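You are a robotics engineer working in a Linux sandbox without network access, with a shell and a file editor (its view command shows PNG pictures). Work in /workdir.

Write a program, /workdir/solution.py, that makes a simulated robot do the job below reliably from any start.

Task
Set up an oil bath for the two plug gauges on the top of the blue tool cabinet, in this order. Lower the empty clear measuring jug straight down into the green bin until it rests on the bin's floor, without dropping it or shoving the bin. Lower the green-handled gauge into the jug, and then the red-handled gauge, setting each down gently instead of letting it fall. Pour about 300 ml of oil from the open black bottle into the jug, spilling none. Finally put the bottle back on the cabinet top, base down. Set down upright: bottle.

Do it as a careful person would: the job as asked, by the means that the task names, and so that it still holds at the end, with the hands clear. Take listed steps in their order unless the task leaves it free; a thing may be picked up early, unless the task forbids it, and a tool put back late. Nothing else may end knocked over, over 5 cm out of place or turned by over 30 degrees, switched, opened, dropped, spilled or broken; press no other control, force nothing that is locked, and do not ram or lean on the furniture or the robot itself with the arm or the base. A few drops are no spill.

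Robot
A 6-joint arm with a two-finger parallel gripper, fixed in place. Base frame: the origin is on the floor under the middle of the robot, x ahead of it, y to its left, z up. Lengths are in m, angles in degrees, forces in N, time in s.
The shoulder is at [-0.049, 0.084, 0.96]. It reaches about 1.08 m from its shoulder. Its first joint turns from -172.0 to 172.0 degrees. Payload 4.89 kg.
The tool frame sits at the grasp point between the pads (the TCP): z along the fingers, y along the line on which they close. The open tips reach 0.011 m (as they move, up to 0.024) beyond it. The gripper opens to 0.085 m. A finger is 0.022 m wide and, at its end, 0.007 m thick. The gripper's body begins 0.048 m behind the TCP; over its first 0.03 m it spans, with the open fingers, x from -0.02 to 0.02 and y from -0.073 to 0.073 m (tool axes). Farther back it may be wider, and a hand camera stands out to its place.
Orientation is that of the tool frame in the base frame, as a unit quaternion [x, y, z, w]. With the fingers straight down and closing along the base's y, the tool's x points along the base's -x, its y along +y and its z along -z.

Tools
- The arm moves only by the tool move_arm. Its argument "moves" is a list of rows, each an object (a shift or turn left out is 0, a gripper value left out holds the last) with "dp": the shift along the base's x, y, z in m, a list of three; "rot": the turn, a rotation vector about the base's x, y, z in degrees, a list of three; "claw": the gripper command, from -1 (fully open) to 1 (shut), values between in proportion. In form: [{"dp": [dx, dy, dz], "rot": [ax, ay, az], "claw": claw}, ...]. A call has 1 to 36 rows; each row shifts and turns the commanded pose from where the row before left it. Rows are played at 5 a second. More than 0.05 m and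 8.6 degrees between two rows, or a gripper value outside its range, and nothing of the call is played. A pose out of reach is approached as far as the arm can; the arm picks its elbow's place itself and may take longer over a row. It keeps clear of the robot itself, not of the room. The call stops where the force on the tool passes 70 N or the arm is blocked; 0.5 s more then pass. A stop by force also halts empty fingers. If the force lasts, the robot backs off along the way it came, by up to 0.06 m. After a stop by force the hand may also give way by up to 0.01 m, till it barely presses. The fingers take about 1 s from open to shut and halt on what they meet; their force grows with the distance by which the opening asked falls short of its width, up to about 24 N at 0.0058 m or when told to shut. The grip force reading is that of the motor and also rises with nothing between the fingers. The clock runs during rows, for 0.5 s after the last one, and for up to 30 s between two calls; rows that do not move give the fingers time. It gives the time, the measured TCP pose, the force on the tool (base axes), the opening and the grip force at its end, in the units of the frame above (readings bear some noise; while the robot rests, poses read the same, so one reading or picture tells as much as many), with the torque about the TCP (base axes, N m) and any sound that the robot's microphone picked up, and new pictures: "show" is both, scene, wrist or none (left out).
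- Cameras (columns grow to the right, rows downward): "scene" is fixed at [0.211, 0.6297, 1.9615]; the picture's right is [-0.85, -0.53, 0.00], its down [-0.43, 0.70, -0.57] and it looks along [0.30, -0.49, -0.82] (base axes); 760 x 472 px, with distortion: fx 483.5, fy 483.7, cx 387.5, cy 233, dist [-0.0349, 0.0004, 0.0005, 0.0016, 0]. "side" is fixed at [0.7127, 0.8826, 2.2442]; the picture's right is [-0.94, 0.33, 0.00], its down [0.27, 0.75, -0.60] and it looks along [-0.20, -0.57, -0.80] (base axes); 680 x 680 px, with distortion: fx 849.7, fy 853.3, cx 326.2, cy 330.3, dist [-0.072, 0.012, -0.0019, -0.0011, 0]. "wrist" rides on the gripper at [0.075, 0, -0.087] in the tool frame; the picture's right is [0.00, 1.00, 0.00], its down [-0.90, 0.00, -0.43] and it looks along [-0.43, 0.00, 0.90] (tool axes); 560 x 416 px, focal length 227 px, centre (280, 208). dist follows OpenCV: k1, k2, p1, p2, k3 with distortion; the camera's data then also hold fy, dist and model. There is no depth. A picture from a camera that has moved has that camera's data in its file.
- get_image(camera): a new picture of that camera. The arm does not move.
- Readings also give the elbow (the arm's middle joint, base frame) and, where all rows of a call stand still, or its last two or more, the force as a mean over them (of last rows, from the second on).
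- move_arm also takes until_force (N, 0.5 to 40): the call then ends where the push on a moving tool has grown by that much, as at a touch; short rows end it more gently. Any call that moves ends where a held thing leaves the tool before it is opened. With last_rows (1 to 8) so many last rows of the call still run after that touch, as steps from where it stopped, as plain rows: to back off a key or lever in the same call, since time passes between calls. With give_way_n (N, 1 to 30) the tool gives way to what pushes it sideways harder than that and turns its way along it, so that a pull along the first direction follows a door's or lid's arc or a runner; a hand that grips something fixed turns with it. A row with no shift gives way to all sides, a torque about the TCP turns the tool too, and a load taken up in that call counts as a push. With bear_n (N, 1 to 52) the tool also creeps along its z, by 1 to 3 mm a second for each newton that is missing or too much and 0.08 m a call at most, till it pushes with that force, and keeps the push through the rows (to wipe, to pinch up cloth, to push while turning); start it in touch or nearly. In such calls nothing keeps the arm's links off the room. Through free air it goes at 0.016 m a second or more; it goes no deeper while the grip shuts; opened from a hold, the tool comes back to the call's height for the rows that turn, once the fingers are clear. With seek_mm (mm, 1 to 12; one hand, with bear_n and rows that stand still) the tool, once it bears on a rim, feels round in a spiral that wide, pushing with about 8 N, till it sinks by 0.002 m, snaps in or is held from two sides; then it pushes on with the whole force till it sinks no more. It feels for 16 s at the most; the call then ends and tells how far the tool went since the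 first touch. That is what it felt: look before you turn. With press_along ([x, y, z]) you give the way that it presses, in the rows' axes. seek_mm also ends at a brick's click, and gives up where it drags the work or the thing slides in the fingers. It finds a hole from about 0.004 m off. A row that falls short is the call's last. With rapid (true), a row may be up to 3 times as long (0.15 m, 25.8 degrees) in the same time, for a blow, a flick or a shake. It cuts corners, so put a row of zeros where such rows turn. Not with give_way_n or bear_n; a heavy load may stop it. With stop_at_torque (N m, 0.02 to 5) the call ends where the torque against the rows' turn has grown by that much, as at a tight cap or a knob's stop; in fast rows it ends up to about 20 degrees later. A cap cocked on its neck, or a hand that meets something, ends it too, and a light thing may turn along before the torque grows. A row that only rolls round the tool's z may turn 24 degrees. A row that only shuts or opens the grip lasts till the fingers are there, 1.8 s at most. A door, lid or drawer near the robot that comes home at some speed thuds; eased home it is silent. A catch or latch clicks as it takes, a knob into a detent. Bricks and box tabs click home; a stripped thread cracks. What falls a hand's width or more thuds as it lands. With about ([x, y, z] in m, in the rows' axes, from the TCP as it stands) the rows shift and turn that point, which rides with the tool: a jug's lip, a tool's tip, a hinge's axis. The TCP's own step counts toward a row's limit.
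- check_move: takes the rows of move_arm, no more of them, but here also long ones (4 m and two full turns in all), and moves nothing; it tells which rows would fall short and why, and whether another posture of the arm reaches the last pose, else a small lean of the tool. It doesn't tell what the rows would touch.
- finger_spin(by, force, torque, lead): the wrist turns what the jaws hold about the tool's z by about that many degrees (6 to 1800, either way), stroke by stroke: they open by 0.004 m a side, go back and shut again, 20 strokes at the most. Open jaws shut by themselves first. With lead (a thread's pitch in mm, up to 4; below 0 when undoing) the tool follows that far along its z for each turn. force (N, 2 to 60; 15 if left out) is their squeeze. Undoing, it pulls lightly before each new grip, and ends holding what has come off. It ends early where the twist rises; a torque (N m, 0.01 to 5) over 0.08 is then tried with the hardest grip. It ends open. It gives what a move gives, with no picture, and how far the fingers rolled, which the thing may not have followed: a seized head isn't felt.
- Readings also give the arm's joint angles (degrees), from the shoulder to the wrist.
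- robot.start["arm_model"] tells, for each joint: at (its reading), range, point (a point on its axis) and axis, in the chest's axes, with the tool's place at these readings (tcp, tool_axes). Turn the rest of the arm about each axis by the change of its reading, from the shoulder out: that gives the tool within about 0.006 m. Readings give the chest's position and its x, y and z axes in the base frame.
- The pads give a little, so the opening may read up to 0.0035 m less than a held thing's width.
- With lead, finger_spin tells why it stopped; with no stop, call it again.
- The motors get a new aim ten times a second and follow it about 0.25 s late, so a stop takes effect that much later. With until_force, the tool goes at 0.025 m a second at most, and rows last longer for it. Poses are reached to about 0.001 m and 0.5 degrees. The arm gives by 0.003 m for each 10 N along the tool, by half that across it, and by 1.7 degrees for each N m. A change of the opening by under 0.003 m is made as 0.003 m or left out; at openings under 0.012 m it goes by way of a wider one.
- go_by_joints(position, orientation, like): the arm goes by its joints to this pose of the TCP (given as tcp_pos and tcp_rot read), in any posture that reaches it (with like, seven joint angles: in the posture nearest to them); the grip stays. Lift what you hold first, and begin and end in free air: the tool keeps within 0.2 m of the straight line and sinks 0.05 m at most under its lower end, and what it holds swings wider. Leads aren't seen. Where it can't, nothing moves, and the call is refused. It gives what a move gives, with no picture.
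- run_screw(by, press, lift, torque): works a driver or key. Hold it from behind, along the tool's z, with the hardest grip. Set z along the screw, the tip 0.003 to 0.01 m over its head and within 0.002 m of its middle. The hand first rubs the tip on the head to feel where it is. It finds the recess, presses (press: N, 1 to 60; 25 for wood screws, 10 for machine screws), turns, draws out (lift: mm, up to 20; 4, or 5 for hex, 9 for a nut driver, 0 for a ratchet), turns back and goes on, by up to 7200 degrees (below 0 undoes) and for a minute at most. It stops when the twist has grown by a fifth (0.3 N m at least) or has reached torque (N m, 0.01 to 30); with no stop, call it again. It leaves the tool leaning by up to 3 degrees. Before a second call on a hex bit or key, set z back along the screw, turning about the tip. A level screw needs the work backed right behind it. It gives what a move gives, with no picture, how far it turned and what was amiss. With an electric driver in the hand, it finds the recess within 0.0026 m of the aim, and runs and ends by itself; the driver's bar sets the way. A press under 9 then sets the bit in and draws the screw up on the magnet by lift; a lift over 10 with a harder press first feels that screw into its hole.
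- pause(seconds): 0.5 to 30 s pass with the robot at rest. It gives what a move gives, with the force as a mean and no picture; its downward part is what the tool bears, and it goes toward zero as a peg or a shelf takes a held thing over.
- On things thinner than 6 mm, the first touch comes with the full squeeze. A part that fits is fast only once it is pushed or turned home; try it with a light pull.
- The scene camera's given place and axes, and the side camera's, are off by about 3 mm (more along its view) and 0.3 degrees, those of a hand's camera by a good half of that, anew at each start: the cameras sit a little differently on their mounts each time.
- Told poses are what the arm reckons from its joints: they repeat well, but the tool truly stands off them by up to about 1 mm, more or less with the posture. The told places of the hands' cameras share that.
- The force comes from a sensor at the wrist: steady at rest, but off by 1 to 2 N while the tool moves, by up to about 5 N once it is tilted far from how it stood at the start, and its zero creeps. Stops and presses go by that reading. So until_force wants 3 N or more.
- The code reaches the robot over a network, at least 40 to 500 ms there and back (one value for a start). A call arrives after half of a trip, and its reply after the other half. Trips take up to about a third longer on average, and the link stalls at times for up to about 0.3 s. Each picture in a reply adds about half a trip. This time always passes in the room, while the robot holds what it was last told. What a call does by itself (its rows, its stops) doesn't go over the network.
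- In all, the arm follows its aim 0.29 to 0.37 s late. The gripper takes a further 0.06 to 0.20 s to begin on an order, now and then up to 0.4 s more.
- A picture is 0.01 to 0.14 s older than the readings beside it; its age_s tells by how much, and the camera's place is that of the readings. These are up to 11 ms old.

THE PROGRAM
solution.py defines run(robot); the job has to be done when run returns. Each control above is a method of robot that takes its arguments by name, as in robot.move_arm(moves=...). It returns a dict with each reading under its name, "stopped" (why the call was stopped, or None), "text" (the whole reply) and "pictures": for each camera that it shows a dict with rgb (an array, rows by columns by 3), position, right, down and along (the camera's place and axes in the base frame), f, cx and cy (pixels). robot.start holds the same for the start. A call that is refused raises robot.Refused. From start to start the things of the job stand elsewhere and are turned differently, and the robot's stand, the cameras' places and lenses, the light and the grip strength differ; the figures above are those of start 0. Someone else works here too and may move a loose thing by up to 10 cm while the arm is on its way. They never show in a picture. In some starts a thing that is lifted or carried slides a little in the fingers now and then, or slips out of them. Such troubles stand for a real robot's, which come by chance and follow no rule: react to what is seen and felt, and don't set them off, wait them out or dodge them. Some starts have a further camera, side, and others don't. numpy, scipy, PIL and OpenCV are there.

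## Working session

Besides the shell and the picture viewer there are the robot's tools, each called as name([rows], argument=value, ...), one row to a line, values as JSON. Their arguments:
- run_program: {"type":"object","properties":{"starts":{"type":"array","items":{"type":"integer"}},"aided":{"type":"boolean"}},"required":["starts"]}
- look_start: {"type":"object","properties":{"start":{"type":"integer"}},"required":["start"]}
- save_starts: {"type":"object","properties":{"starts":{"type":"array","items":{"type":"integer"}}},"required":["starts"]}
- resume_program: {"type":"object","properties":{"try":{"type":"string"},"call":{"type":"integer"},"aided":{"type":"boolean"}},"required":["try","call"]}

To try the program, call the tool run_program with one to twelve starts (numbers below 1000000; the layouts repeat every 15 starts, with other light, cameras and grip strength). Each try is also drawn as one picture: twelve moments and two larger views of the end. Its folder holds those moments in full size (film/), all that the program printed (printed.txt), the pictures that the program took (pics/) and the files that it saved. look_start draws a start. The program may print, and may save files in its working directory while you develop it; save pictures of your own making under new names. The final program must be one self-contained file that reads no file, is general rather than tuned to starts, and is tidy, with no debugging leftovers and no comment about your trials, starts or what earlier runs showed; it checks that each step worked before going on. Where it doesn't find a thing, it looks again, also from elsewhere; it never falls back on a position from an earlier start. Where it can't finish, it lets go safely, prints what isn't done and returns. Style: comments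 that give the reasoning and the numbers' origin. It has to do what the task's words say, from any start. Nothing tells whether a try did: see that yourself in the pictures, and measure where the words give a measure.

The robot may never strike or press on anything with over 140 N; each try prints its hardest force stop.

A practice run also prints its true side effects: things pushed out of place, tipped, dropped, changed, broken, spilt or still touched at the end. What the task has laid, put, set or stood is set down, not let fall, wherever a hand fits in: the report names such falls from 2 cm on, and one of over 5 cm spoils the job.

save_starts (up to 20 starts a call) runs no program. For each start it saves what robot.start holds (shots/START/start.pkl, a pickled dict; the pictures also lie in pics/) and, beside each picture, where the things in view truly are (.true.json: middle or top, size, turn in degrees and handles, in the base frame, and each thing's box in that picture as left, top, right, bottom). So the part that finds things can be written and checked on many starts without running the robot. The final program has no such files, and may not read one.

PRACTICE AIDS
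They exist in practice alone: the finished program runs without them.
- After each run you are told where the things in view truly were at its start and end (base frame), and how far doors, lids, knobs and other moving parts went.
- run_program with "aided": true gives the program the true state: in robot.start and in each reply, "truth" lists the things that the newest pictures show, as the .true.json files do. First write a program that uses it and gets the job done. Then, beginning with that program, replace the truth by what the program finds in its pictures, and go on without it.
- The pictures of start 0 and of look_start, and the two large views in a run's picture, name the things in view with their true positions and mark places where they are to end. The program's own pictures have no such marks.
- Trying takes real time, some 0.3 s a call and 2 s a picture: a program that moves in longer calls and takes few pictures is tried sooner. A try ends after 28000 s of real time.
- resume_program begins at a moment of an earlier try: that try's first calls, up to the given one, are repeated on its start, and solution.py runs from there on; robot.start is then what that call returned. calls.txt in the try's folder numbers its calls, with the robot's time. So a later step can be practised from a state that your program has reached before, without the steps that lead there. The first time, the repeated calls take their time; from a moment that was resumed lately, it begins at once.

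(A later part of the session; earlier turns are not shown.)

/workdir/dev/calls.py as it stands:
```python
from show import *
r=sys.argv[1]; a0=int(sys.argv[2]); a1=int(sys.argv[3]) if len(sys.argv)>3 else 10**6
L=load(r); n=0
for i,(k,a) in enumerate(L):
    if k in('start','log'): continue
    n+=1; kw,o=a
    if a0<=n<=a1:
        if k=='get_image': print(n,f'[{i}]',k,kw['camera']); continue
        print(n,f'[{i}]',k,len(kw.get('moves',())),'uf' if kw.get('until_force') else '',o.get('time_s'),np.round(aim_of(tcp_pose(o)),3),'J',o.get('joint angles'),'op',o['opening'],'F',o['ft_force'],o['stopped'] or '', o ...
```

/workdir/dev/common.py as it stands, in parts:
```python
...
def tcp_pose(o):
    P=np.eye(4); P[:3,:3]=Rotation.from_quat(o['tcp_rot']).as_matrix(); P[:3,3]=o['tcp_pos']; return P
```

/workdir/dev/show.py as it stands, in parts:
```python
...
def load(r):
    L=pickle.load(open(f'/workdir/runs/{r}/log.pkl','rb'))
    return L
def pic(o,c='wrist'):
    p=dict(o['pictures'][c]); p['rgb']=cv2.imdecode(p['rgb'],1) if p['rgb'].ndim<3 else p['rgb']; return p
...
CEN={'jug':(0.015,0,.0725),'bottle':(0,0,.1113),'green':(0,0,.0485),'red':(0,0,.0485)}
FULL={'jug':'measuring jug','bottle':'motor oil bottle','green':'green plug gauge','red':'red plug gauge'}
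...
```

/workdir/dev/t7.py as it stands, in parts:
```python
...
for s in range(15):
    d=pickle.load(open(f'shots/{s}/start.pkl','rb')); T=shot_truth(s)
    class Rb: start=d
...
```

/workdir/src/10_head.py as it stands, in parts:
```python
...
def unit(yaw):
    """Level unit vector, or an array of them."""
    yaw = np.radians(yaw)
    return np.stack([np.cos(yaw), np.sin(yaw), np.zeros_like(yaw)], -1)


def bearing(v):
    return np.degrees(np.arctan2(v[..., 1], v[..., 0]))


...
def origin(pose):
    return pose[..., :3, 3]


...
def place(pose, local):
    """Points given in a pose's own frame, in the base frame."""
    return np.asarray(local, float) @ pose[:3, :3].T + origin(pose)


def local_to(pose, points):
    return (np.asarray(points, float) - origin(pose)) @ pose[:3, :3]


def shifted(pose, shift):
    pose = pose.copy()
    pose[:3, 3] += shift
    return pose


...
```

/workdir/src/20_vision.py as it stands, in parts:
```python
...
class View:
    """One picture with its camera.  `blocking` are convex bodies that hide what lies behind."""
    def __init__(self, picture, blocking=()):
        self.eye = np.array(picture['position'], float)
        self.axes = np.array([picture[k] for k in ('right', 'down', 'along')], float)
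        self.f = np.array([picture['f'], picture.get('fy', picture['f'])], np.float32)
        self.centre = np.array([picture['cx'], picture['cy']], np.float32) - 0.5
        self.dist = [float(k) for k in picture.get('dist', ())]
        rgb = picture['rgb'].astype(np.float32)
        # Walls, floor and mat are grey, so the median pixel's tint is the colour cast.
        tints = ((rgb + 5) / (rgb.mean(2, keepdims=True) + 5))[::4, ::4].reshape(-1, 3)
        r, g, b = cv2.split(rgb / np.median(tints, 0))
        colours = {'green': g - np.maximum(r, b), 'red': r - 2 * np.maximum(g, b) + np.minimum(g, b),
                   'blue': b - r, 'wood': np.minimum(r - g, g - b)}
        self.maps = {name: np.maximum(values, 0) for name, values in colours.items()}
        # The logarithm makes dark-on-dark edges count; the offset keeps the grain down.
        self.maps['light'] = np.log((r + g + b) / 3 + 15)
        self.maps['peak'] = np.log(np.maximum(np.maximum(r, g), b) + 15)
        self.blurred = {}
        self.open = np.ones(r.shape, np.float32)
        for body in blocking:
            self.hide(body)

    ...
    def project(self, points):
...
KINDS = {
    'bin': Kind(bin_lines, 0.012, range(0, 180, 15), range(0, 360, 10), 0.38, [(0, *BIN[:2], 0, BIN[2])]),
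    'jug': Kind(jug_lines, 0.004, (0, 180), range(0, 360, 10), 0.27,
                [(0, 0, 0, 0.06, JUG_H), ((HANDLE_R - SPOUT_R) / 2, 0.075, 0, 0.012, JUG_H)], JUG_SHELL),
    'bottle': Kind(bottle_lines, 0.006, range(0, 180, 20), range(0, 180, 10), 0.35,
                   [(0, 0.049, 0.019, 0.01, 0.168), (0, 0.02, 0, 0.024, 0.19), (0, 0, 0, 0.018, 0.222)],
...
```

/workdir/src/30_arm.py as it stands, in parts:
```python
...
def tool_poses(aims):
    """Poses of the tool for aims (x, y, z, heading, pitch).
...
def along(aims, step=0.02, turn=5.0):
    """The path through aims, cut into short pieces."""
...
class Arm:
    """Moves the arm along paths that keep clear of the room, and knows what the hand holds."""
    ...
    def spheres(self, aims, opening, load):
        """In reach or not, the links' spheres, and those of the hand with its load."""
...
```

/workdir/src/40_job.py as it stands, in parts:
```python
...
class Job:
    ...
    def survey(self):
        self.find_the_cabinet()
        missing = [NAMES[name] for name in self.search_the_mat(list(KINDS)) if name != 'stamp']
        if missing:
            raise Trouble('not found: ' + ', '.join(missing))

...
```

```bash
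cd /workdir && cat > dev/t8.py <<'EOF'
from common import *
import re,collections
st,out=pickle.load(open('runs/013_start3/survey.pkl','rb'))
class Rb: start=st
arm=Arm(Rb())
print(collections.Counter(re.sub(r'[-\d.]+','#',t)[:150] for *_,t in out).most_common(12))
rows=[]
for op,aim,way,t in out:
    path=along(np.array(way))
    ok,links,hand=arm.spheres(aim[None],op,None)
    okp=arm.spheres(path,op,None)[0]
    d=(np.linalg.norm(hand[0,:,None,:3]-links[0,None,:,:3],axis=-1)-hand[0,:,None,3]-links[0,None,:,3])
    P=tool_poses(aim); c=origin(P)-arm.linkage.hand*P[:3,2]-arm.linkage.shoulder
    q1=bearing(c)-np.degrees(np.arcsin(min(arm.linkage.aside/np.hypot(*c[:2]),1)))
    j5=np.degrees(np.arccos(P[:3,2]@unit(q1+90)))
    rows.append((op,ok[0],okp[:-3].all(),d[:,:13].min(),d[:,13].min(),j5,aim[4],'every row' in t,t))
import itertools
for op in (.057,.085):
  R=[r for r in rows if r[0]==op and r[1] and r[2]]
  print(op,len(R),'ok',sum(r[7] for r in R))
  for r in sorted(R,key=lambda r:-min(r[3],9)):
    if not r[7] and r[3]>-0.005: print('FAIL',np.round(r[3:7],3),r[8][:170].replace('\n',' '))
  print('passing with least', [np.round(r[3:7],3).tolist() for r in sorted(R,key=lambda r:r[3]) if r[7]][:6])
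  print('passing with least w1', [np.round(r[3:7],3).tolist() for r in sorted(R,key=lambda r:r[4]) if r[7]][:10])
EOF
python dev/t8.py | cut -c1-700
```

```text
[('every row is in reach', 498), ("would fall short: row # (row #: the arm would meet the robot's body; short by # m and # degrees; no clear posture reaches the last pose from here; it ", 120), ("would fall short: row # (row #: the arm would meet the robot's body; short by # m and # degrees; another posture of the arm reaches the last pose)", 70), ('would fall short: row #, #, #, # (row #: joint # at its end (# is at the shoulder); short by # m and # degrees; no clear posture reaches the last pose', 67), ('would fall short: row # (row #: joint # at its end (# is at the shoulder); short by # m and # degrees; another posture of the arm reaches the last pos', 61), ('would fall short: row #, #, 
0.057 320 ok 256
FAIL [9.50000e-02 7.00000e-03 1.53583e+02 2.00000e+01] would fall short: row 4 (row 4: the arm would meet the robot's body; short by 0.0 m and 4.0 degrees; no clear posture reaches the last pose from here; it does with the to
FAIL [9.50000e-02 7.00000e-03 1.53705e+02 2.00000e+01] would fall short: row 4 (row 4: the arm would meet the robot's body; short by 0.0 m and 4.0 degrees; no clear posture reaches the last pose from here; it does with the to
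FAIL [9.10000e-02 7.00000e-03 1.53932e+02 2.00000e+01] would fall short: row 4 (row 4: the arm would meet the robot's body; short by 0.0 m and 5.0 degrees; no clear posture reaches the last pose from here; it does with the to
FAIL [9.10000e-02 7.00000e-03 1.53968e+02 2.00000e+01] would fall short: row 4 (row 4: the arm would meet the robot's body; short by 0.0 m and 5.0 degrees; no clear posture reaches the last pose from here; it does with the to
FAIL [9.00000e-02 5.00000e-03 1.54709e+02 2.00000e+01] would fall short: row 4 (row 4: the arm would meet the robot's body; short by 0.0 m and 5.0 degrees; no clear posture reaches the last pose from here; it does with the to
FAIL [9.00000e-02 2.20000e-02 1.46474e+02 2.00000e+01] would fall short: row 4 (row 4: the arm would meet the robot's body; short by 0.0 m and 24.0 degrees; no clear posture reaches the last pose from here; it does with the t
FAIL [9.00000e-02 4.00000e-03 1.55197e+02 2.00000e+01] would fall short: row 4 (row 4: the arm would meet the robot's body; short by 0.0 m and 6.0 degrees; no clear posture reaches the last pose from here; it does with the to
FAIL [8.9000e-02 2.0000e-03 1.5642e+02 2.0000e+01] would fall short: row 4 (row 4: the arm would meet the robot's body; short by 0.0 m and 6.0 degrees; no clear posture reaches the last pose from here; it does with the to
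FAIL [8.90000e-02 6.00000e-03 1.54094e+02 2.00000e+01] would fall short: row 4 (row 4: the arm would meet the robot's body; short by 0.0 m and 5.0 degrees; no clear posture reaches the last pose from here; it does with the to
FAIL [8.80000e-02 1.00000e-03 1.57111e+02 2.00000e+01] would fall short: row 4 (row 4: the arm would meet the robot's body; short by 0.0 m and 7.0 degrees; no clear posture reaches the last pose from here; it does with the to
FAIL [8.80000e-02 1.00000e-03 1.57301e+02 2.00000e+01] would fall short: row 4 (row 4: the arm would meet the robot's body; short by 0.0 m and 8.0 degrees; no clear posture reaches the last pose from here; it does with the to
FAIL [8.80000e-02 1.00000e-03 1.57133e+02 2.00000e+01] would fall short: row 4 (row 4: the arm would meet the robot's body; short by 0.0 m and 7.0 degrees; no clear posture reaches the last pose from here; it does with the to
FAIL [ 8.70000e-02 -0.00000e+00  1.59664e+02  2.00000e+01] would fall short: row 4 (row 4: the arm would meet the robot's body; short by 0.0 m and 9.0 degrees; no clear posture reaches the last pose from here; it does with the to
FAIL [ 8.70000e-02 -0.00000e+00  1.57838e+02  2.00000e+01] would fall short: row 4 (row 4: the arm would meet the robot's body; short by 0.0 m and 8.0 degrees; no clear posture reaches the last pose from here; it does with the to
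FAIL [8.70000e-02 0.00000e+00 1.59705e+02 2.00000e+01] would fall short: row 4 (row 4: the arm would meet the robot's body; short by 0.0 m and 8.0 degrees; no clear posture reaches the last pose from here; it does with the to
FAIL [ 8.70000e-02 -0.00000e+00  1.58008e+02  2.00000e+01] would fall short: row 4 (row 4: the arm would meet the robot's body; short by 0.0 m and 8.0 degrees; no clear posture reaches the last pose from here; it does with the to
FAIL [ 8.70000e-02 -1.00000e-03  1.59128e+02  2.00000e+01] would fall short: row 4 (row 4: the arm would meet the robot's body; short by 0.0 m and 9.0 degrees; no clear posture reaches the last pose from here; it does with the to
FAIL [ 8.60000e-02 -1.00000e-03  1.58874e+02  2.00000e+01] would fall short: row 4 (row 4: the arm would meet the robot's body; short by 0.0 m and 9.0 degrees; no clear posture reaches the last pose from here; it does with the to
FAIL [8.60000e-02 7.00000e-03 1.59911e+02 2.00000e+01] would fall short: row 4 (row 4: the arm would meet the robot's body; short by 0.0 m and 4.0 degrees; no clear posture reaches the last pose from here; it does with the to
FAIL [ 8.60000e-02 -0.00000e+00  1.59579e+02  2.00000e+01] would fall short: row 4 (row 4: the arm would meet the robot's body; short by 0.0 m and 8.0 degrees; no clear posture reaches the last pose from here; it does with the to
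FAIL [ 8.50000e-02 -1.00000e-03  1.58764e+02  2.00000e+01] would fall short: row 4 (row 4: the arm would meet the robot's body; short by 0.0 m and 8.0 degrees; no clear posture reaches the last pose from here; it does with the to
FAIL [ 8.40000e-02 -1.00000e-03  1.58396e+02  2.00000e+01] would fall short: row 4 (row 4: the arm would meet the robot's body; short by 0.0 m and 7.0 degrees; no clear posture reaches the last pose from here; it does with the to
FAIL [8.30000e-02 1.00000e-03 1.59826e+02 2.00000e+01] would fall short: row 4 (row 4: the arm would meet the robot's body; short by 0.0 m and 7.0 degrees; no clear posture reaches the last pose from here; it does with the to
FAIL [8.30000e-02 5.00000e-03 1.61391e+02 1.85290e+01] would fall short: row 4 (row 4: the arm would meet the robot's body; short by 0.0 m and 6.0 degrees; no clear posture reaches the last pose from here; it does with the to
FAIL [8.20000e-02 1.00000e-03 1.59826e+02 2.00000e+01] would fall short: row 4 (row 4: the arm would meet the robot's body; short by 0.0 m and 7.0 degrees; no clear posture reaches the last pose from here; it does with the to
FAIL [8.10000e-02 1.00000e-03 1.56793e+02 2.00000e+01] would fall short: row 4 (row 4: the arm would meet the robot's body; short by 0.0 m and 7.0 degrees; no clear posture reaches the last pose from here; it does with the to
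FAIL [8.10000e-02 2.00000e-03 1.56378e+02 2.00000e+01] would fall short: row 4 (row 4: the arm would meet the robot's body; short by 0.0 m and 6.0 degrees; no clear posture reaches the last pose from here; it does with the to
FAIL [ 8.00000e-02 -1.00000e-03  1.59285e+02  2.00000e+01] would fall short: row 4 (row 4: the arm would meet the robot's body; short by 0.0 m and 7.0 degrees; no clear posture reaches the last pose from here; it does with the to
FAIL [7.90000e-02 4.00000e-03 1.59999e+02 2.00000e+01] would fall short: row 4 (row 4: the arm would meet the robot's body; short by 0.0 m and 5.0 degrees; no clear posture reaches the last pose from here; it does with the to
FAIL [7.90000e-02 3.00000e-03 1.59975e+02 2.00000e+01] would fall short: row 4 (row 4: the arm would meet the robot's body; short by 0.0 m and 6.0 degrees; no clear posture reaches the last pose from here; it does with the to
FAIL [7.40000e-02 2.00000e-03 1.61925e+02 1.15030e+01] would fall short: row 4 (row 4: the arm would meet the robot's body; short by 0.0 m and 14.0 degrees; no clear posture reaches the last pose from here; it does with the t
FAIL [7.40000e-02 3.00000e-03 1.59973e+02 2.00000e+01] would fall short: row 4 (row 4: the arm would meet the robot's body; short by 0.0 m and 5.0 degrees; no clear posture reaches the last pose from here; it does with the to
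FAIL [ 7.20000e-02 -2.00000e-03  1.59984e+02  1.60290e+01] would fall short: row 4 (row 4: the arm would meet the robot's body; short by 0.0 m and 10.0 degrees; no clear posture reaches the last pose from here; it does with the t
FAIL [7.20000e-02 3.00000e-03 1.59193e+02 1.39740e+01] would fall short: row 4 (row 4: the arm would meet the robot's body; short by 0.0 m and 12.0 degrees; no clear posture reaches the last pose from here; it does with the t
FAIL [5.7000e-02 6.0000e-03 1.6247e+02 9.3670e+00] would fall short: row 4 (row 4: the arm would meet the robot's body; short by 0.0 m and 16.0 degrees; another posture of the arm reaches the last pose)
FAIL [ 2.7000e-02  7.4000e-02  9.4414e+01 -8.4883e+01] would fall short: row 4 (row 4: the arm would meet the robot's body; short by 0.0 m and 60.0 degrees; another posture of the arm reaches the last pose)
FAIL [ 8.00000e-03  6.80000e-02  1.02755e+02 -7.55360e+01] would fall short: row 4 (row 4: the arm would meet the robot's body; short by 0.0 m and 77.0 degrees; another posture of the arm reaches the last pose)
FAIL [ 3.0000e-03  7.0000e-02  9.9941e+01 -7.0126e+01] would fall short: row 4 (row 4: the arm would meet the robot's body; short by 0.0 m and 66.0 degrees; another posture of the arm reaches the last pose)
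FAIL [-4.00000e-03  6.50000e-02  1.07525e+02 -6.75370e+01] would fall short: row 4 (row 4: the arm would meet the robot's body; short by 0.0 m and 61.0 degrees; another posture of the arm reaches the last pose)
passing with least [[-0.057, -0.001, 148.259, 2.152], [-0.053, -0.011, 156.448, -1.453], [-0.052, 0.004, 145.152, 4.106], [-0.05, 0.012, 140.865, 5.919], [-0.044, -0.0, 138.431, 20.0], [-0.042, 0.013, 134.124, 20.0]]
passing with least w1 [[0.009, -0.038, 158.923, 5.532], [0.035, -0.031, 151.65, 20.0], [0.037, -0.031, 151.732, 20.0], [0.037, -0.031, 151.752, 20.0], [0.045, -0.031, 151.306, 20.0], [0.041, -0.031, 151.943, 20.0], [0.032, -0.031, 152.074, 20.0], [0.039, -0.031, 151.076, 20.0], [0.016, -0.031, 150.944, 20.0], [0.028, -0.031, 150.784, 20.0]]
0.085 293 ok 216
FAIL [1.0200e-01 1.5000e-02 1.4892e+02 2.8063e+01] would fall short: row 4 (row 4: the arm would meet the robot's body; short by 0.0 m and 4.0 degrees; no clear posture reaches the last pose from here; it does with the to
FAIL [9.40000e-02 7.00000e-03 1.53695e+02 2.00000e+01] would fall short: row 4 (row 4: the arm would meet the robot's body; short by 0.0 m and 9.0 degrees; no clear posture reaches the last pose from here; it does with the to
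FAIL [9.30000e-02 7.00000e-03 1.53751e+02 2.00000e+01] would fall short: row 4 (row 4: the arm would meet the robot's body; short by 0.0 m and 9.0 degrees; no clear posture reaches the last pose from here; it does with the to
FAIL [9.3000e-02 5.0000e-03 1.5458e+02 2.0000e+01] would fall short: row 4 (row 4: the arm would meet the robot's body; short by 0.0 m and 9.0 degrees; no clear posture reaches the last pose from here; it does with the to
FAIL [9.20000e-02 6.00000e-03 1.59956e+02 2.00000e+01] would fall short: row 4 (row 4: the arm would meet the robot's body; short by 0.0 m and 10.0 degrees; no clear posture reaches the last pose from here; it does with the t
FAIL [9.10000e-02 4.00000e-03 1.55303e+02 2.00000e+01] would fall short: row 4 (row 4: the arm would meet the robot's body; short by 0.0 m and 10.0 degrees; no clear posture reaches the last pose from here; it does with the t
FAIL [9.00000e-02 3.00000e-03 1.55753e+02 2.00000e+01] would fall short: row 4 (row 4: the arm would meet the robot's body; short by 0.0 m and 11.0 degrees; no clear posture reaches the last pose from here; it does with the t
FAIL [9.00000e-02 3.00000e-03 1.56002e+02 2.00000e+01] would fall short: row 4 (row 4: the arm would meet the robot's body; short by 0.0 m and 11.0 degrees; no clear posture reaches the last pose from here; it does with the t
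FAIL [9.0000e-02 3.0000e-03 1.5599e+02 2.0000e+01] would fall short: row 4 (row 4: the arm would meet the robot's body; short by 0.0 m and 11.0 degrees; no clear posture reaches the last pose from here; it does with the t
FAIL [9.00000e-02 4.00000e-03 1.55366e+02 2.00000e+01] would fall short: row 4 (row 4: the arm would meet the robot's body; short by 0.0 m and 10.0 degrees; no clear posture reaches the last pose from here; it does with the t
FAIL [8.90000e-02 3.00000e-03 1.56018e+02 2.00000e+01] would fall short: row 4 (row 4: the arm would meet the robot's body; short by 0.0 m and 11.0 degrees; no clear posture reaches the last pose from here; it does with the t
FAIL [8.90000e-02 6.00000e-03 1.59966e+02 2.00000e+01] would fall short: row 4 (row 4: the arm would meet the robot's body; short by 0.0 m and 9.0 degrees; no clear posture reaches the last pose from here; it does with the to
FAIL [8.80000e-02 9.00000e-03 1.59839e+02 2.00000e+01] would fall short: row 4 (row 4: the arm would meet the robot's body; short by 0.0 m and 7.0 degrees; no clear posture reaches the last pose from here; it does with the to
FAIL [8.70000e-02 9.00000e-03 1.59838e+02 2.00000e+01] would fall short: row 4 (row 4: the arm would meet the robot's body; short by 0.0 m and 7.0 degrees; no clear posture reaches the last pose from here; it does with the to
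FAIL [ 8.70000e-02 -0.00000e+00  1.57701e+02  2.00000e+01] would fall short: row 4 (row 4: the arm would meet the robot's body; short by 0.0 m and 12.0 degrees; no clear posture reaches the last pose from here; it does with the t
FAIL [8.70000e-02 6.00000e-03 1.54381e+02 2.00000e+01] would fall short: row 4 (row 4: the arm would meet the robot's body; short by 0.0 m and 10.0 degrees; no clear posture reaches the last pose from here; it does with the t
FAIL [ 8.70000e-02 -0.00000e+00  1.59666e+02  2.00000e+01] would fall short: row 4 (row 4: the arm would meet the robot's body; short by 0.0 m and 12.0 degrees; no clear posture reaches the last pose from here; it does with the t
FAIL [ 8.70000e-02 -1.00000e-03  1.59142e+02  2.00000e+01] would fall short: row 4 (row 4: the arm would meet the robot's body; short by 0.0 m and 13.0 degrees; no clear posture reaches the last pose from here; it does with the t
FAIL [ 8.70000e-02 -1.00000e-03  1.58686e+02  2.00000e+01] would fall short: row 4 (row 4: the arm would meet the robot's body; short by 0.0 m and 13.0 degrees; no clear posture reaches the last pose from here; it does with the t
FAIL [ 8.70000e-02 -1.00000e-03  1.58426e+02  2.00000e+01] would fall short: row 4 (row 4: the arm would meet the robot's body; short by 0.0 m and 13.0 degrees; no clear posture reaches the last pose from here; it does with the t
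FAIL [ 8.70000e-02 -0.00000e+00  1.57846e+02  2.00000e+01] would fall short: row 4 (row 4: the arm would meet the robot's body; short by 0.0 m and 11.0 degrees; no clear posture reaches the last pose from here; it does with the t
FAIL [ 8.7000e-02 -1.0000e-03  1.5864e+02  2.0000e+01] would fall short: row 4 (row 4: the arm would meet the robot's body; short by 0.0 m and 12.0 degrees; no clear posture reaches the last pose from here; it does with the t
FAIL [8.70000e-02 6.00000e-03 1.62182e+02 1.70400e+01] would fall short: row 4 (row 4: the arm would meet the robot's body; short by 0.0 m and 6.0 degrees; no clear posture reaches the last pose from here; it does with the to
FAIL [8.60000e-02 7.00000e-03 1.59941e+02 2.00000e+01] would fall short: row 4 (row 4: the arm would meet the robot's body; short by 0.0 m and 8.0 degrees; no clear posture reaches the last pose from here; it does with the to
FAIL [ 8.60000e-02 -0.00000e+00  1.57991e+02  2.00000e+01] would fall short: row 4 (row 4: the arm would meet the robot's body; short by 0.0 m and 13.0 degrees; no clear posture reaches the last pose from here; it does with the t
FAIL [ 8.60000e-02 -1.00000e-03  1.59508e+02  2.00000e+01] would fall short: row 4 (row 4: the arm would meet the robot's body; short by 0.0 m and 12.0 degrees; no clear posture reaches the last pose from here; it does with the t
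FAIL [ 8.60000e-02 -0.00000e+00  1.57731e+02  2.00000e+01] would fall short: row 4 (row 4: the arm would meet the robot's body; short by 0.0 m and 11.0 degrees; no clear posture reaches the last pose from here; it does with the t
FAIL [ 8.50000e-02 -1.00000e-03  1.58233e+02  2.00000e+01] would fall short: row 4 (row 4: the arm would meet the robot's body; short by 0.0 m and 13.0 degrees; no clear posture reaches the last pose from here; it does with the t
FAIL [8.50000e-02 3.00000e-03 1.59992e+02 2.00000e+01] would fall short: row 4 (row 4: the arm would meet the robot's body; short by 0.0 m and 10.0 degrees; no clear posture reaches the last pose from here; it does with the t
FAIL [8.5000e-02 1.0000e-03 1.5671e+02 2.0550e+01] would fall short: row 4 (row 4: the arm would meet the robot's body; short by 0.0 m and 12.0 degrees; no clear posture reaches the last pose from here; it does with the t
FAIL [8.40000e-02 7.00000e-03 1.59929e+02 2.00000e+01] would fall short: row 4 (row 4: the arm would meet the robot's body; short by 0.0 m and 7.0 degrees; no clear posture reaches the last pose from here; it does with the to
FAIL [8.30000e-02 2.00000e-03 1.56131e+02 2.00000e+01] would fall short: row 4 (row 4: the arm would meet the robot's body; short by 0.0 m and 10.0 degrees; no clear posture reaches the last pose from here; it does with the t
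FAIL [8.30000e-02 1.00000e-03 1.59817e+02 2.00000e+01] would fall short: row 4 (row 4: the arm would meet the robot's body; short by 0.0 m and 11.0 degrees; no clear posture reaches the last pose from here; it does with the t
FAIL [8.3000e-02 6.0000e-03 1.5998e+02 2.0000e+01] would fall short: row 4 (row 4: the arm would meet the robot's body; short by 0.0 m and 9.0 degrees; no clear posture reaches the last pose from here; it does with the to
FAIL [ 8.20000e-02 -4.00000e-03  1.61459e+02  1.78690e+01] would fall short: row 4 (row 4: the arm would meet the robot's body; short by 0.0 m and 14.0 degrees; no clear posture reaches the last pose from here; it does with the t
FAIL [8.2e-02 4.0e-03 1.6e+02 2.0e+01] would fall short: row 4 (row 4: the arm would meet the robot's body; short by 0.0 m and 9.0 degrees; no clear posture reaches the last pose from here; it does with the to
FAIL [ 8.10000e-02 -0.00000e+00  1.59571e+02  2.00000e+01] would fall short: row 4 (row 4: the arm would meet the robot's body; short by 0.0 m and 11.0 degrees; no clear posture reaches the last pose from here; it does with the t
FAIL [8.10000e-02 3.00000e-03 1.59981e+02 2.00000e+01] would fall short: row 4 (row 4: the arm would meet the robot's body; short by 0.0 m and 10.0 degrees; no clear posture reaches the last pose from here; it does with the t
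FAIL [ 8.00000e-02 -1.00000e-03  1.59486e+02  2.00000e+01] would fall short: row 4 (row 4: the arm would meet the robot's body; short by 0.0 m and 11.0 degrees; no clear posture reaches the last pose from here; it does with the t
FAIL [8.00000e-02 2.00000e-03 1.61927e+02 1.16530e+01] would fall short: row 4 (row 4: the arm would meet the robot's body; short by 0.0 m and 18.0 degrees; no clear posture reaches the last pose from here; it does with the t
FAIL [8.0e-02 4.0e-03 1.6e+02 2.0e+01] would fall short: row 4 (row 4: the arm would meet the robot's body; short by 0.0 m and 8.0 degrees; no clear posture reaches the last pose from here; it does with the to
FAIL [7.80000e-02 9.00000e-03 1.59813e+02 2.00000e+01] would fall short: row 4 (row 4: the arm would meet the robot's body; short by 0.0 m and 5.0 degrees; no clear posture reaches the last pose from here; it does with the to
FAIL [7.40000e-02 7.00000e-03 1.59919e+02 2.00000e+01] would fall short: row 4 (row 4: the arm would meet the robot's body; short by 0.0 m and 6.0 degrees; no clear posture reaches the last pose from here; it does with the to
FAIL [ 1.700e-02  7.300e-02  9.498e+01 -8.497e+01] would fall short: row 4 (row 4: the arm would meet the robot's body; short by 0.0 m and 75.0 degrees; another posture of the arm reaches the last pose)
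FAIL [ 1.5000e-02  7.5000e-02  9.1500e+01 -8.4934e+01] would fall short: row 4 (row 4: the arm would meet the robot's body; short by 0.0 m and 62.0 degrees; another posture of the arm reaches the last pose)
FAIL [ 1.40000e-02  6.70000e-02  1.04481e+02 -7.55180e+01] would fall short: row 4 (row 4: the arm would meet the robot's body; short by 0.0 m and 60.0 degrees; another posture of the arm reaches the last pose)
FAIL [ 1.4000e-02  7.1000e-02  9.7703e+01 -8.1151e+01] would fall short: row 4 (row 4: the arm would meet the robot's body; short by 0.0 m and 78.0 degrees; another posture of the arm reaches the last pose)
FAIL [ 1.2000e-02  7.3000e-02  9.4626e+01 -8.0794e+01] would fall short: row 4 (row 4: the arm would meet the robot's body; short by 0.0 m and 63.0 degrees; another posture of the arm reaches the last pose)
FAIL [ 1.00000e-02  6.80000e-02  1.02958e+02 -7.69990e+01] would fall short: row 4 (row 4: the arm would meet the robot's body; short by 0.0 m and 74.0 degrees; another posture of the arm reaches the last pose)
FAIL [ 8.00000e-03  6.50000e-02  1.07519e+02 -7.24010e+01] would fall short: row 4 (row 4: the arm would meet the robot's body; short by 0.0 m and 60.0 degrees; another posture of the arm reaches the last pose)
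FAIL [ 8.0000e-03  7.0000e-02  9.9660e+01 -7.9945e+01] would fall short: row 4 (row 4: the arm would meet the robot's body; short by 0.0 m and 69.0 degrees; another posture of the arm reaches the last pose)
FAIL [ 7.00000e-03  6.90000e-02  1.00942e+02 -7.66960e+01] would fall short: row 4 (row 4: the arm would meet the robot's body; short by 0.0 m and 54.0 degrees; another posture of the arm reaches the last pose)
FAIL [ 4.0000e-03  7.4000e-02  9.3827e+01 -7.0857e+01] would fall short: row 4 (row 4: the arm would meet the robot's body; short by 0.0 m and 53.0 degrees; another posture of the arm reaches the last pose)
FAIL [ 2.00000e-03  6.60000e-02  1.05805e+02 -6.94590e+01] would fall short: row 4 (row 4: the arm would meet the robot's body; short by 0.0 m and 53.0 degrees; another posture of the arm reaches the last pose)
FAIL [-1.00000e-03  6.80000e-02  1.02069e+02 -7.12020e+01] would fall short: row 4 (row 4: the arm would meet the robot's body; short by 0.0 m and 48.0 degrees; another posture of the arm reaches the last pose)
passing with least [[-0.045, 0.017, 137.921, 8.21], [-0.044, 0.008, 135.859, 20.0], [-0.043, -0.015, 155.772, 0.605], [-0.04, 0.021, 133.326, 14.69], [-0.039, 0.007, 158.968, -12.196], [-0.034, 0.01, 135.2, 20.0]]
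passing with least w1 [[0.027, -0.045, 162.481, 9.332], [0.03, -0.031, 151.382, 20.0], [0.043, -0.031, 151.349, 20.0], [0.046, -0.031, 151.907, 20.0], [0.034, -0.031, 150.958, 20.0], [0.015, -0.031, 150.677, 20.0], [0.031, -0.031, 150.54, 20.0], [0.037, -0.031, 152.729, 20.0], [0.034, -0.03, 153.065, 20.0], [0.05, -0.03, 153.383, 20.0]]
```

```bash
cd /workdir && sed -i 's/^from show import \*$/from show import *\nnp.set_printoptions(suppress=True)/' dev/calls.py && python dev/show.py sgtr 012_start6 | tail -22 | cut -c1-200; python dev/calls.py 012_start6 38 | cut -c1-200 | head -20;  python dev/show.py sgtr 012_start10 | tail -8 | cut -c1-200; python dev/calls.py 012_start10 75 | tail -8| cut -c1-200
```

```text
20 [23] w sight bin 0.54/0.54 moved 6 bin(-3.6 -1.4 +0.2)
22 [27] s sight bottle 0.48/0.48 moved 5 bot(-0.6 -6.0 -0.2)
22 [27] s sight bin 0.42/0.42 moved 8 bin(+3.5 -5.5 +0.8)
23 [30] grip jug 0.29/0.37 tilt 0.9 was 0.1 d [ 1. -1.  1.] true 2 [-4. -2.  2.]
23 [30] w sight bin 0.57/0.57 moved 1 bin(-4.0 -0.6 +0.2)
26 [35] grip jug 0.31/0.38 tilt 1.0 was -0.1 d [-1.  0. -1.] true 1 [-3. -2.  2.]
28 73.4 touch jug False True [-4.000e-04 -1.000e-04  1.100e-03 -1.070e-02 -2.359e-01] [0.9, 0.7, 0.5]
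29 74.9 released jug [0.6, 0.2, 0.4]
32 [44] w sight jug 0.54/0.54 moved 6 jug(+2.6 -1.2 +0.2)
34 [47] w sight green 0.55/0.55 moved 1 gre(+1.5 -2.5 +0.0)
37 [51] w sight green 0.44/0.44 moved 3 gre(+4.1 -0.6 +0.0)
42 [57] grip green 0.26/0.29 tilt -13.1 was 0.0 d [  8.   1. -10.] true 1 [12.  1. -9.]
44 [60] grip green 0.24/0.30 tilt -2.5 was -13.0 d [-2.  1.  4.] true 1 [ 9.  1. -6.]
44 [60] w sight jug 0.43/0.43 moved 1 jug(+2.6 -0.4 +1.0)
46 [64] grip green 0.30/0.32 tilt -2.6 was -2.6 d [-0.  0.  0.] true 1 [ 9.  1. -6.]
46 [64] w sight jug 0.43/0.43 moved 0 jug(+2.2 -0.4 +1.2)
48 [68] grip green 0.31/0.33 tilt -2.6 was -2.6 d [1. 0. 0.] true 1 [10.  1. -6.]
48 [68] w sight jug 0.43/0.43 moved 0 jug(+2.6 -0.4 +1.2)
50 [72] grip green 0.31/0.32 tilt -2.6 was -2.6 d [0. 0. 0.] true 1 [10.  1. -6.]
50 [72] w sight jug 0.43/0.43 moved 0 jug(+3.0 -0.4 +1.2)
52 [76] grip green 0.32/0.33 tilt -2.6 was -2.6 d [0. 0. 0.] true 1 [10.  1. -5.]
52 [76] w sight jug 0.42/0.42 moved 0 jug(+3.0 -0.4 +0.8)
38 [53] move_arm 1 uf 92.8 [  0.788   0.188   1.112 179.642 110.036] J [4.8, 24.3, 0.0, 71.9, 116.2, 91.8, 4.8] op 0.0405 F [-0.4, 0.0, 0.2]  
39 [54] move_arm 12 uf 95.9 [  0.808   0.187   1.06  180.226 110.036] J [4.5, 28.1, 0.0, 73.9, 121.9, 91.5, 4.1] op 0.0405 F [0.6, 1.2, -0.1]  
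40 [55] move_arm 2  97.6 [  0.808   0.187   1.06  180.206 110.036] J [4.5, 28.0, 0.0, 74.0, 122.0, 91.6, 4.1] op 0.0205 F [0.7, 1.5, 0.3]  
41 [56] move_arm 4  99.2 [  0.807   0.188   1.1   180.226 110.036] J [4.6, 27.1, 0.0, 69.4, 116.5, 91.5, 4.1] op 0.0205 F [0.2, 0.9, -2.7]  
42 [57] get_image wrist
43 [59] move_arm 20  104.4 [  0.6    -0.238   1.316 179.774 110.149] J [-42.6, 4.3, 0.0, 65.8, 85.2, 76.5, -40.6] op 0.0205 F [0.2, 0.7, -2.0]  
44 [60] get_image wrist
45 [63] move_arm 2  106.5 [  0.6    -0.238   1.314 179.774 110.036] J [-42.6, 4.3, 0.0, 65.9, 85.3, 76.6, -40.5] op 0.0205 F [0.3, 1.3, -2.2]  
46 [64] get_image wrist
47 [67] move_arm 2  108.4 [  0.6    -0.236   1.315 180.246 110.036] J [-42.5, 4.3, 0.0, 65.8, 85.1, 76.5, -40.9] op 0.0205 F [0.1, 0.7, -3.1]  
48 [68] get_image wrist
49 [71] move_arm 2  110.2 [  0.6    -0.238   1.316 179.774 110.036] J [-42.6, 4.4, 0.0, 65.6, 85.1, 76.6, -40.5] op 0.0205 F [0.5, 0.4, -3.0]  
50 [72] get_image wrist
51 [75] move_arm 2  112.3 [  0.601  -0.238   1.315 180.246 110.036] J [-42.5, 4.5, 0.0, 65.7, 85.1, 76.5, -40.9] op 0.0205 F [0.7, 0.4, -2.6]  
52 [76] get_image wrist
76 [110] grip red 0.26/0.26 tilt 0.0 was 0.0 d [ 0. -3.  0.] true 1 [ 1. -1. -1.]
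78 169.8 touch red False True [ 0.0004  0.0009 -0.0011 -0.0835  0.0989] [-0.9, 0.3, -2.0]
79 171.3 released red [-0.7, 0.2, 0.9]
81 [118] w sight red 0.36/0.36 moved 1 red(+0.5 -1.1 -0.1)
83 [121] w sight bottle 0.62/0.62 moved 1 bot(+0.9 -0.3 +3.5)
91 [130] w sight bottle 0.61/0.62 moved 1 bot(+1.2 -0.6 +3.8)
94 [134] w sight bottle 0.54/0.54 moved 0 bot(+1.2 -1.0 -0.2)
99 [140] grip bottle 0.30/0.61 tilt 9.8 was 0.0 d [ 6. -1. -7.] true 0 [ 8. -1. -2.]
92 [132] move_arm 2  193.1 [  0.493   0.025   1.252 179.902  98.138] J [-16.1, -13.6, 0.0, 88.1, 82.2, 87.6, -15.9] op 0.0607 F [-0.7, 0.0, -0.4]  
93 [133] move_arm 3  194.6 [  0.511   0.067   1.227 183.67   89.874] J [-8.5, -6.2, 0.0, 83.4, 77.2, 90.3, -12.2] op 0.0607 F [-0.2, 0.7, -0.1]  
94 [134] get_image wrist
95 [136] move_arm 2 uf 196.9 [  0.511   0.067   1.226 179.885  90.   ] J [-8.7, -6.3, 0.0, 83.6, 77.3, 89.9, -8.6] op 0.0607 F [-0.4, -0.1, -0.3]  
96 [137] move_arm 10 uf 199.8 [  0.512   0.067   1.178 179.885  90.   ] J [-8.7, -7.2, 0.0, 91.7, 84.4, 89.9, -8.6] op 0.0607 F [-0.3, -0.3, 0.3]  
97 [138] move_arm 2  201.8 [  0.512   0.067   1.178 179.885  90.   ] J [-8.7, -7.2, 0.0, 91.6, 84.4, 89.8, -8.6] op 0.0367 F [-0.4, 0.6, 0.7]  
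98 [139] move_arm 4  203.5 [  0.511   0.067   1.217 179.885  90.   ] J [-8.5, -6.5, 0.0, 85.2, 78.7, 90.3, -8.4] op 0.0341 F [-0.5, 0.3, -6.7]  
99 [140] get_image wrist
```

```bash
cd /workdir && cat > dev/ov2.py <<'EOF'
# ov2.py name run idx... : crops round a thing, with true pose (cyan) and last logged fit (magenta)
from show import *
name=sys.argv[1]; ims=[]; cache={}
for a in sys.argv[2:]:
    if '_' in a: r=a; continue
    if r not in cache: cache[r]=load(r)
    L=cache[r]; i=int(a); o=L[i][1][1]; p=pic(o,list(o['pictures'])[0]); v=View(p); f=None
    for k,x in L[i+1:]:
        if k!='log': break
        if x[0] in('sight','grip') and x[1]==name: f=x[2]['pose']
    c=v.project(place(f,(0,0,.05)))+.5; h=int(os.environ.get('H',60)); sc=440/(2*h)
    M=np.array([[sc,0,220-sc*(c[0]-.5)],[0,sc,220-sc*(c[1]-.5)]],np.float32)
    im=cv2.warpAffine(p['rgb'],M,(440,440),flags=cv2.INTER_CUBIC); im=(255*(im/255.)**0.7).astype(np.uint8)
    t=[x for x in o.get('truth') or [] if x['name']==FULL[name]]
    poses=[(f,(255,0,255))]+([(shifted(f,np.array(t[0]['centre'])-place(f,CEN[name])),(0,255,255))] if t else [])
    for P,col in poses:
        for pts,*_ in KINDS[name].model(v,P):
            for q in v.project(pts): cv2.circle(im,tuple(map(int,np.round(M@np.r_[q,1]))),1,col,-1)
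    ims.append(im)
while len(ims)%4: ims.append(ims[0]*0)
cv2.imwrite('dev/m.png',np.vstack([np.hstack(ims[i:i+4]) for i in range(0,len(ims),4)])[...,::-1])
EOF
python dev/ov2.py green 012_start6 51 57 60 012_start1 51 57 60 67 72
```

```text
(no output)
```

View /workdir/dev/m.png

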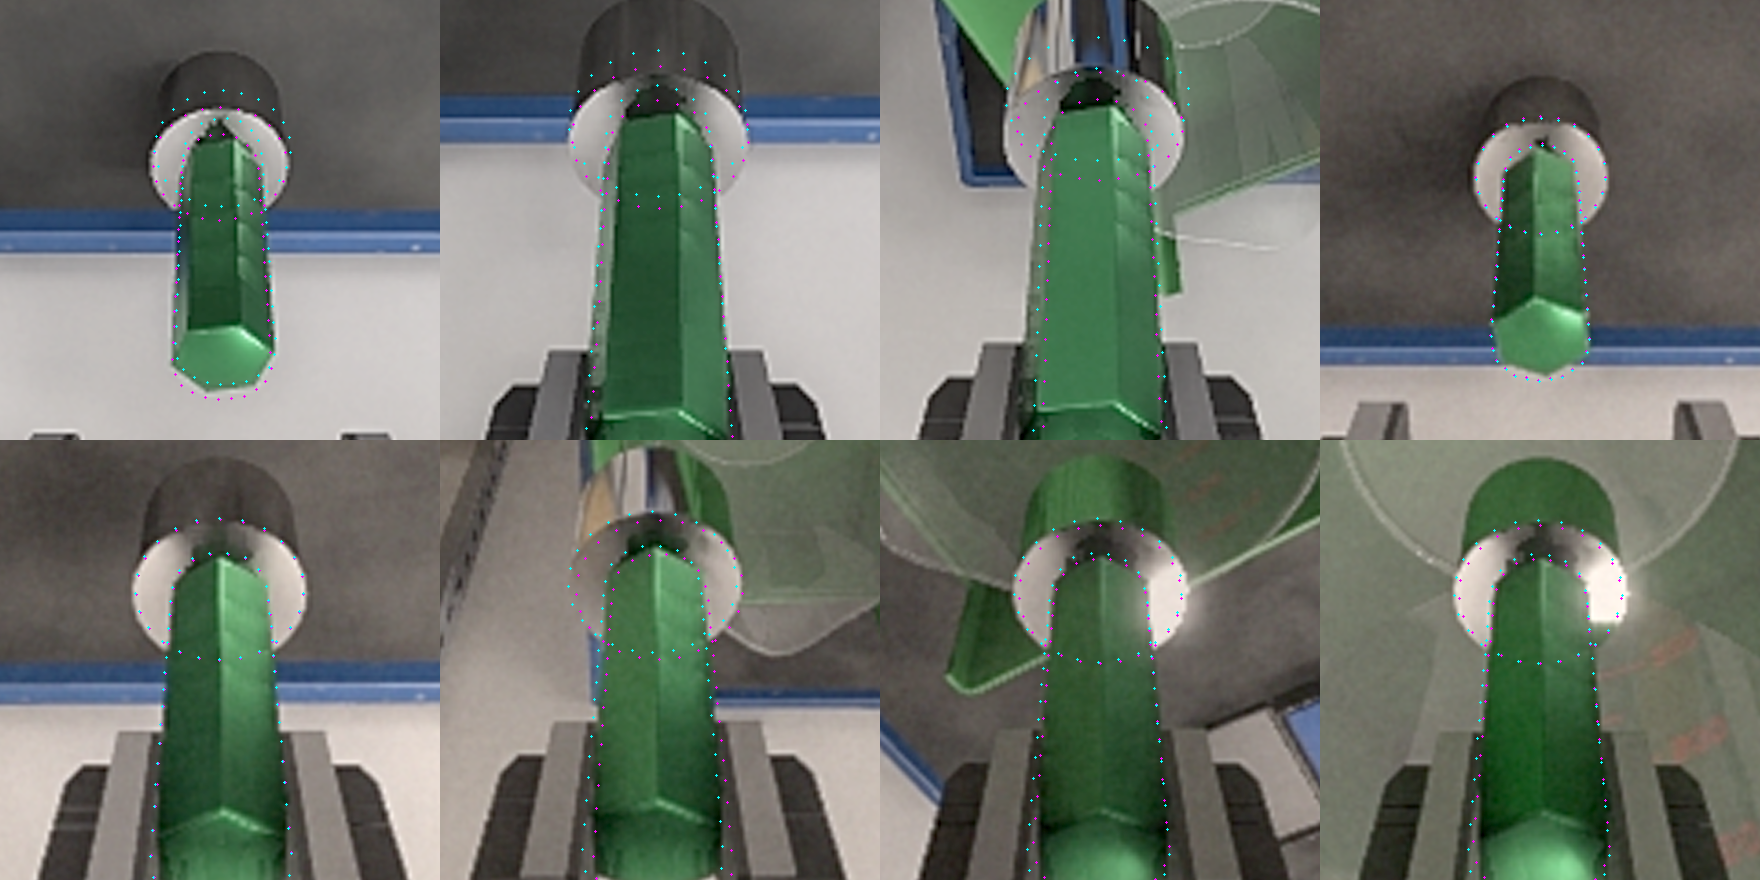

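```bash
cd /workdir && cat > dev/t9.py <<'EOF'
from common import *
ims=[]
for s in (0,1,3,6,10,21,33,47):
    d=pickle.load(open(f'shots/{s}/start.pkl','rb')); p=d['pictures']['wrist']
    im=cv2.resize(p['rgb'][190:340,130:430],None,fx=2.9,fy=2.9,interpolation=cv2.INTER_CUBIC); im=(255*(im/255.)**0.7).astype(np.uint8)
    cv2.putText(im,f"{s} f{p['f']:.0f}",(5,20),0,.7,(255,255,0),2); ims.append(im)
    P=tcp_pose(d); print(s,p['rgb'].shape,p['f'],p['cx'],p['cy'],np.round(local_to(P,p['position']),4),np.round(np.array(p['along'])@P[:3,:3],3),d['opening'],list(p))
cv2.imwrite('dev/m.png',np.vstack([np.hstack(ims[i:i+2]) for i in range(0,len(ims),2)])[...,::-1])
EOF
python dev/t9.py
```

```text
0 (416, 560, 3) 227.4 280.0 208.0 [ 0.0751 -0.0002 -0.0875] [-0.431 -0.     0.902] 0.0851 ['position', 'right', 'down', 'along', 'f', 'cx', 'cy', 'age_s', 'rgb']
1 (416, 560, 3) 227.4 280.0 208.0 [ 0.0743  0.0003 -0.088 ] [-0.43  -0.001  0.903] 0.0851 ['position', 'right', 'down', 'along', 'f', 'cx', 'cy', 'age_s', 'rgb']
3 (416, 560, 3) 227.4 280.0 208.0 [ 0.0751 -0.0004 -0.088 ] [-0.431  0.002  0.902] 0.0853 ['position', 'right', 'down', 'along', 'f', 'cx', 'cy', 'age_s', 'rgb']
6 (416, 560, 3) 227.4 280.0 208.0 [ 0.0751 -0.0002 -0.0877] [-0.429  0.001  0.903] 0.0851 ['position', 'right', 'down', 'along', 'f', 'cx', 'cy', 'age_s', 'rgb']
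10 (416, 560, 3) 227.4 280.0 208.0 [ 0.0746  0.0004 -0.0878] [-0.432 -0.002  0.902] 0.0852 ['position', 'right', 'down', 'along', 'f', 'cx', 'cy', 'age_s', 'rgb']
21 (416, 560, 3) 227.4 280.0 208.0 [ 0.0749  0.     -0.0877] [-0.431  0.     0.902] 0.0853 ['position', 'right', 'down', 'along', 'f', 'cx', 'cy', 'age_s', 'rgb']
33 (416, 560, 3) 227.4 280.0 208.0 [ 0.0753 -0.0001 -0.0879] [-0.432 -0.001  0.902] 0.0853 ['position', 'right', 'down', 'along', 'f', 'cx', 'cy', 'age_s', 'rgb']
47 (416, 560, 3) 227.4 280.0 208.0 [ 0.0753  0.0001 -0.0876] [-0.431 -0.     0.902] 0.0853 ['position', 'right', 'down', 'along', 'f', 'cx', 'cy', 'age_s', 'rgb']
```

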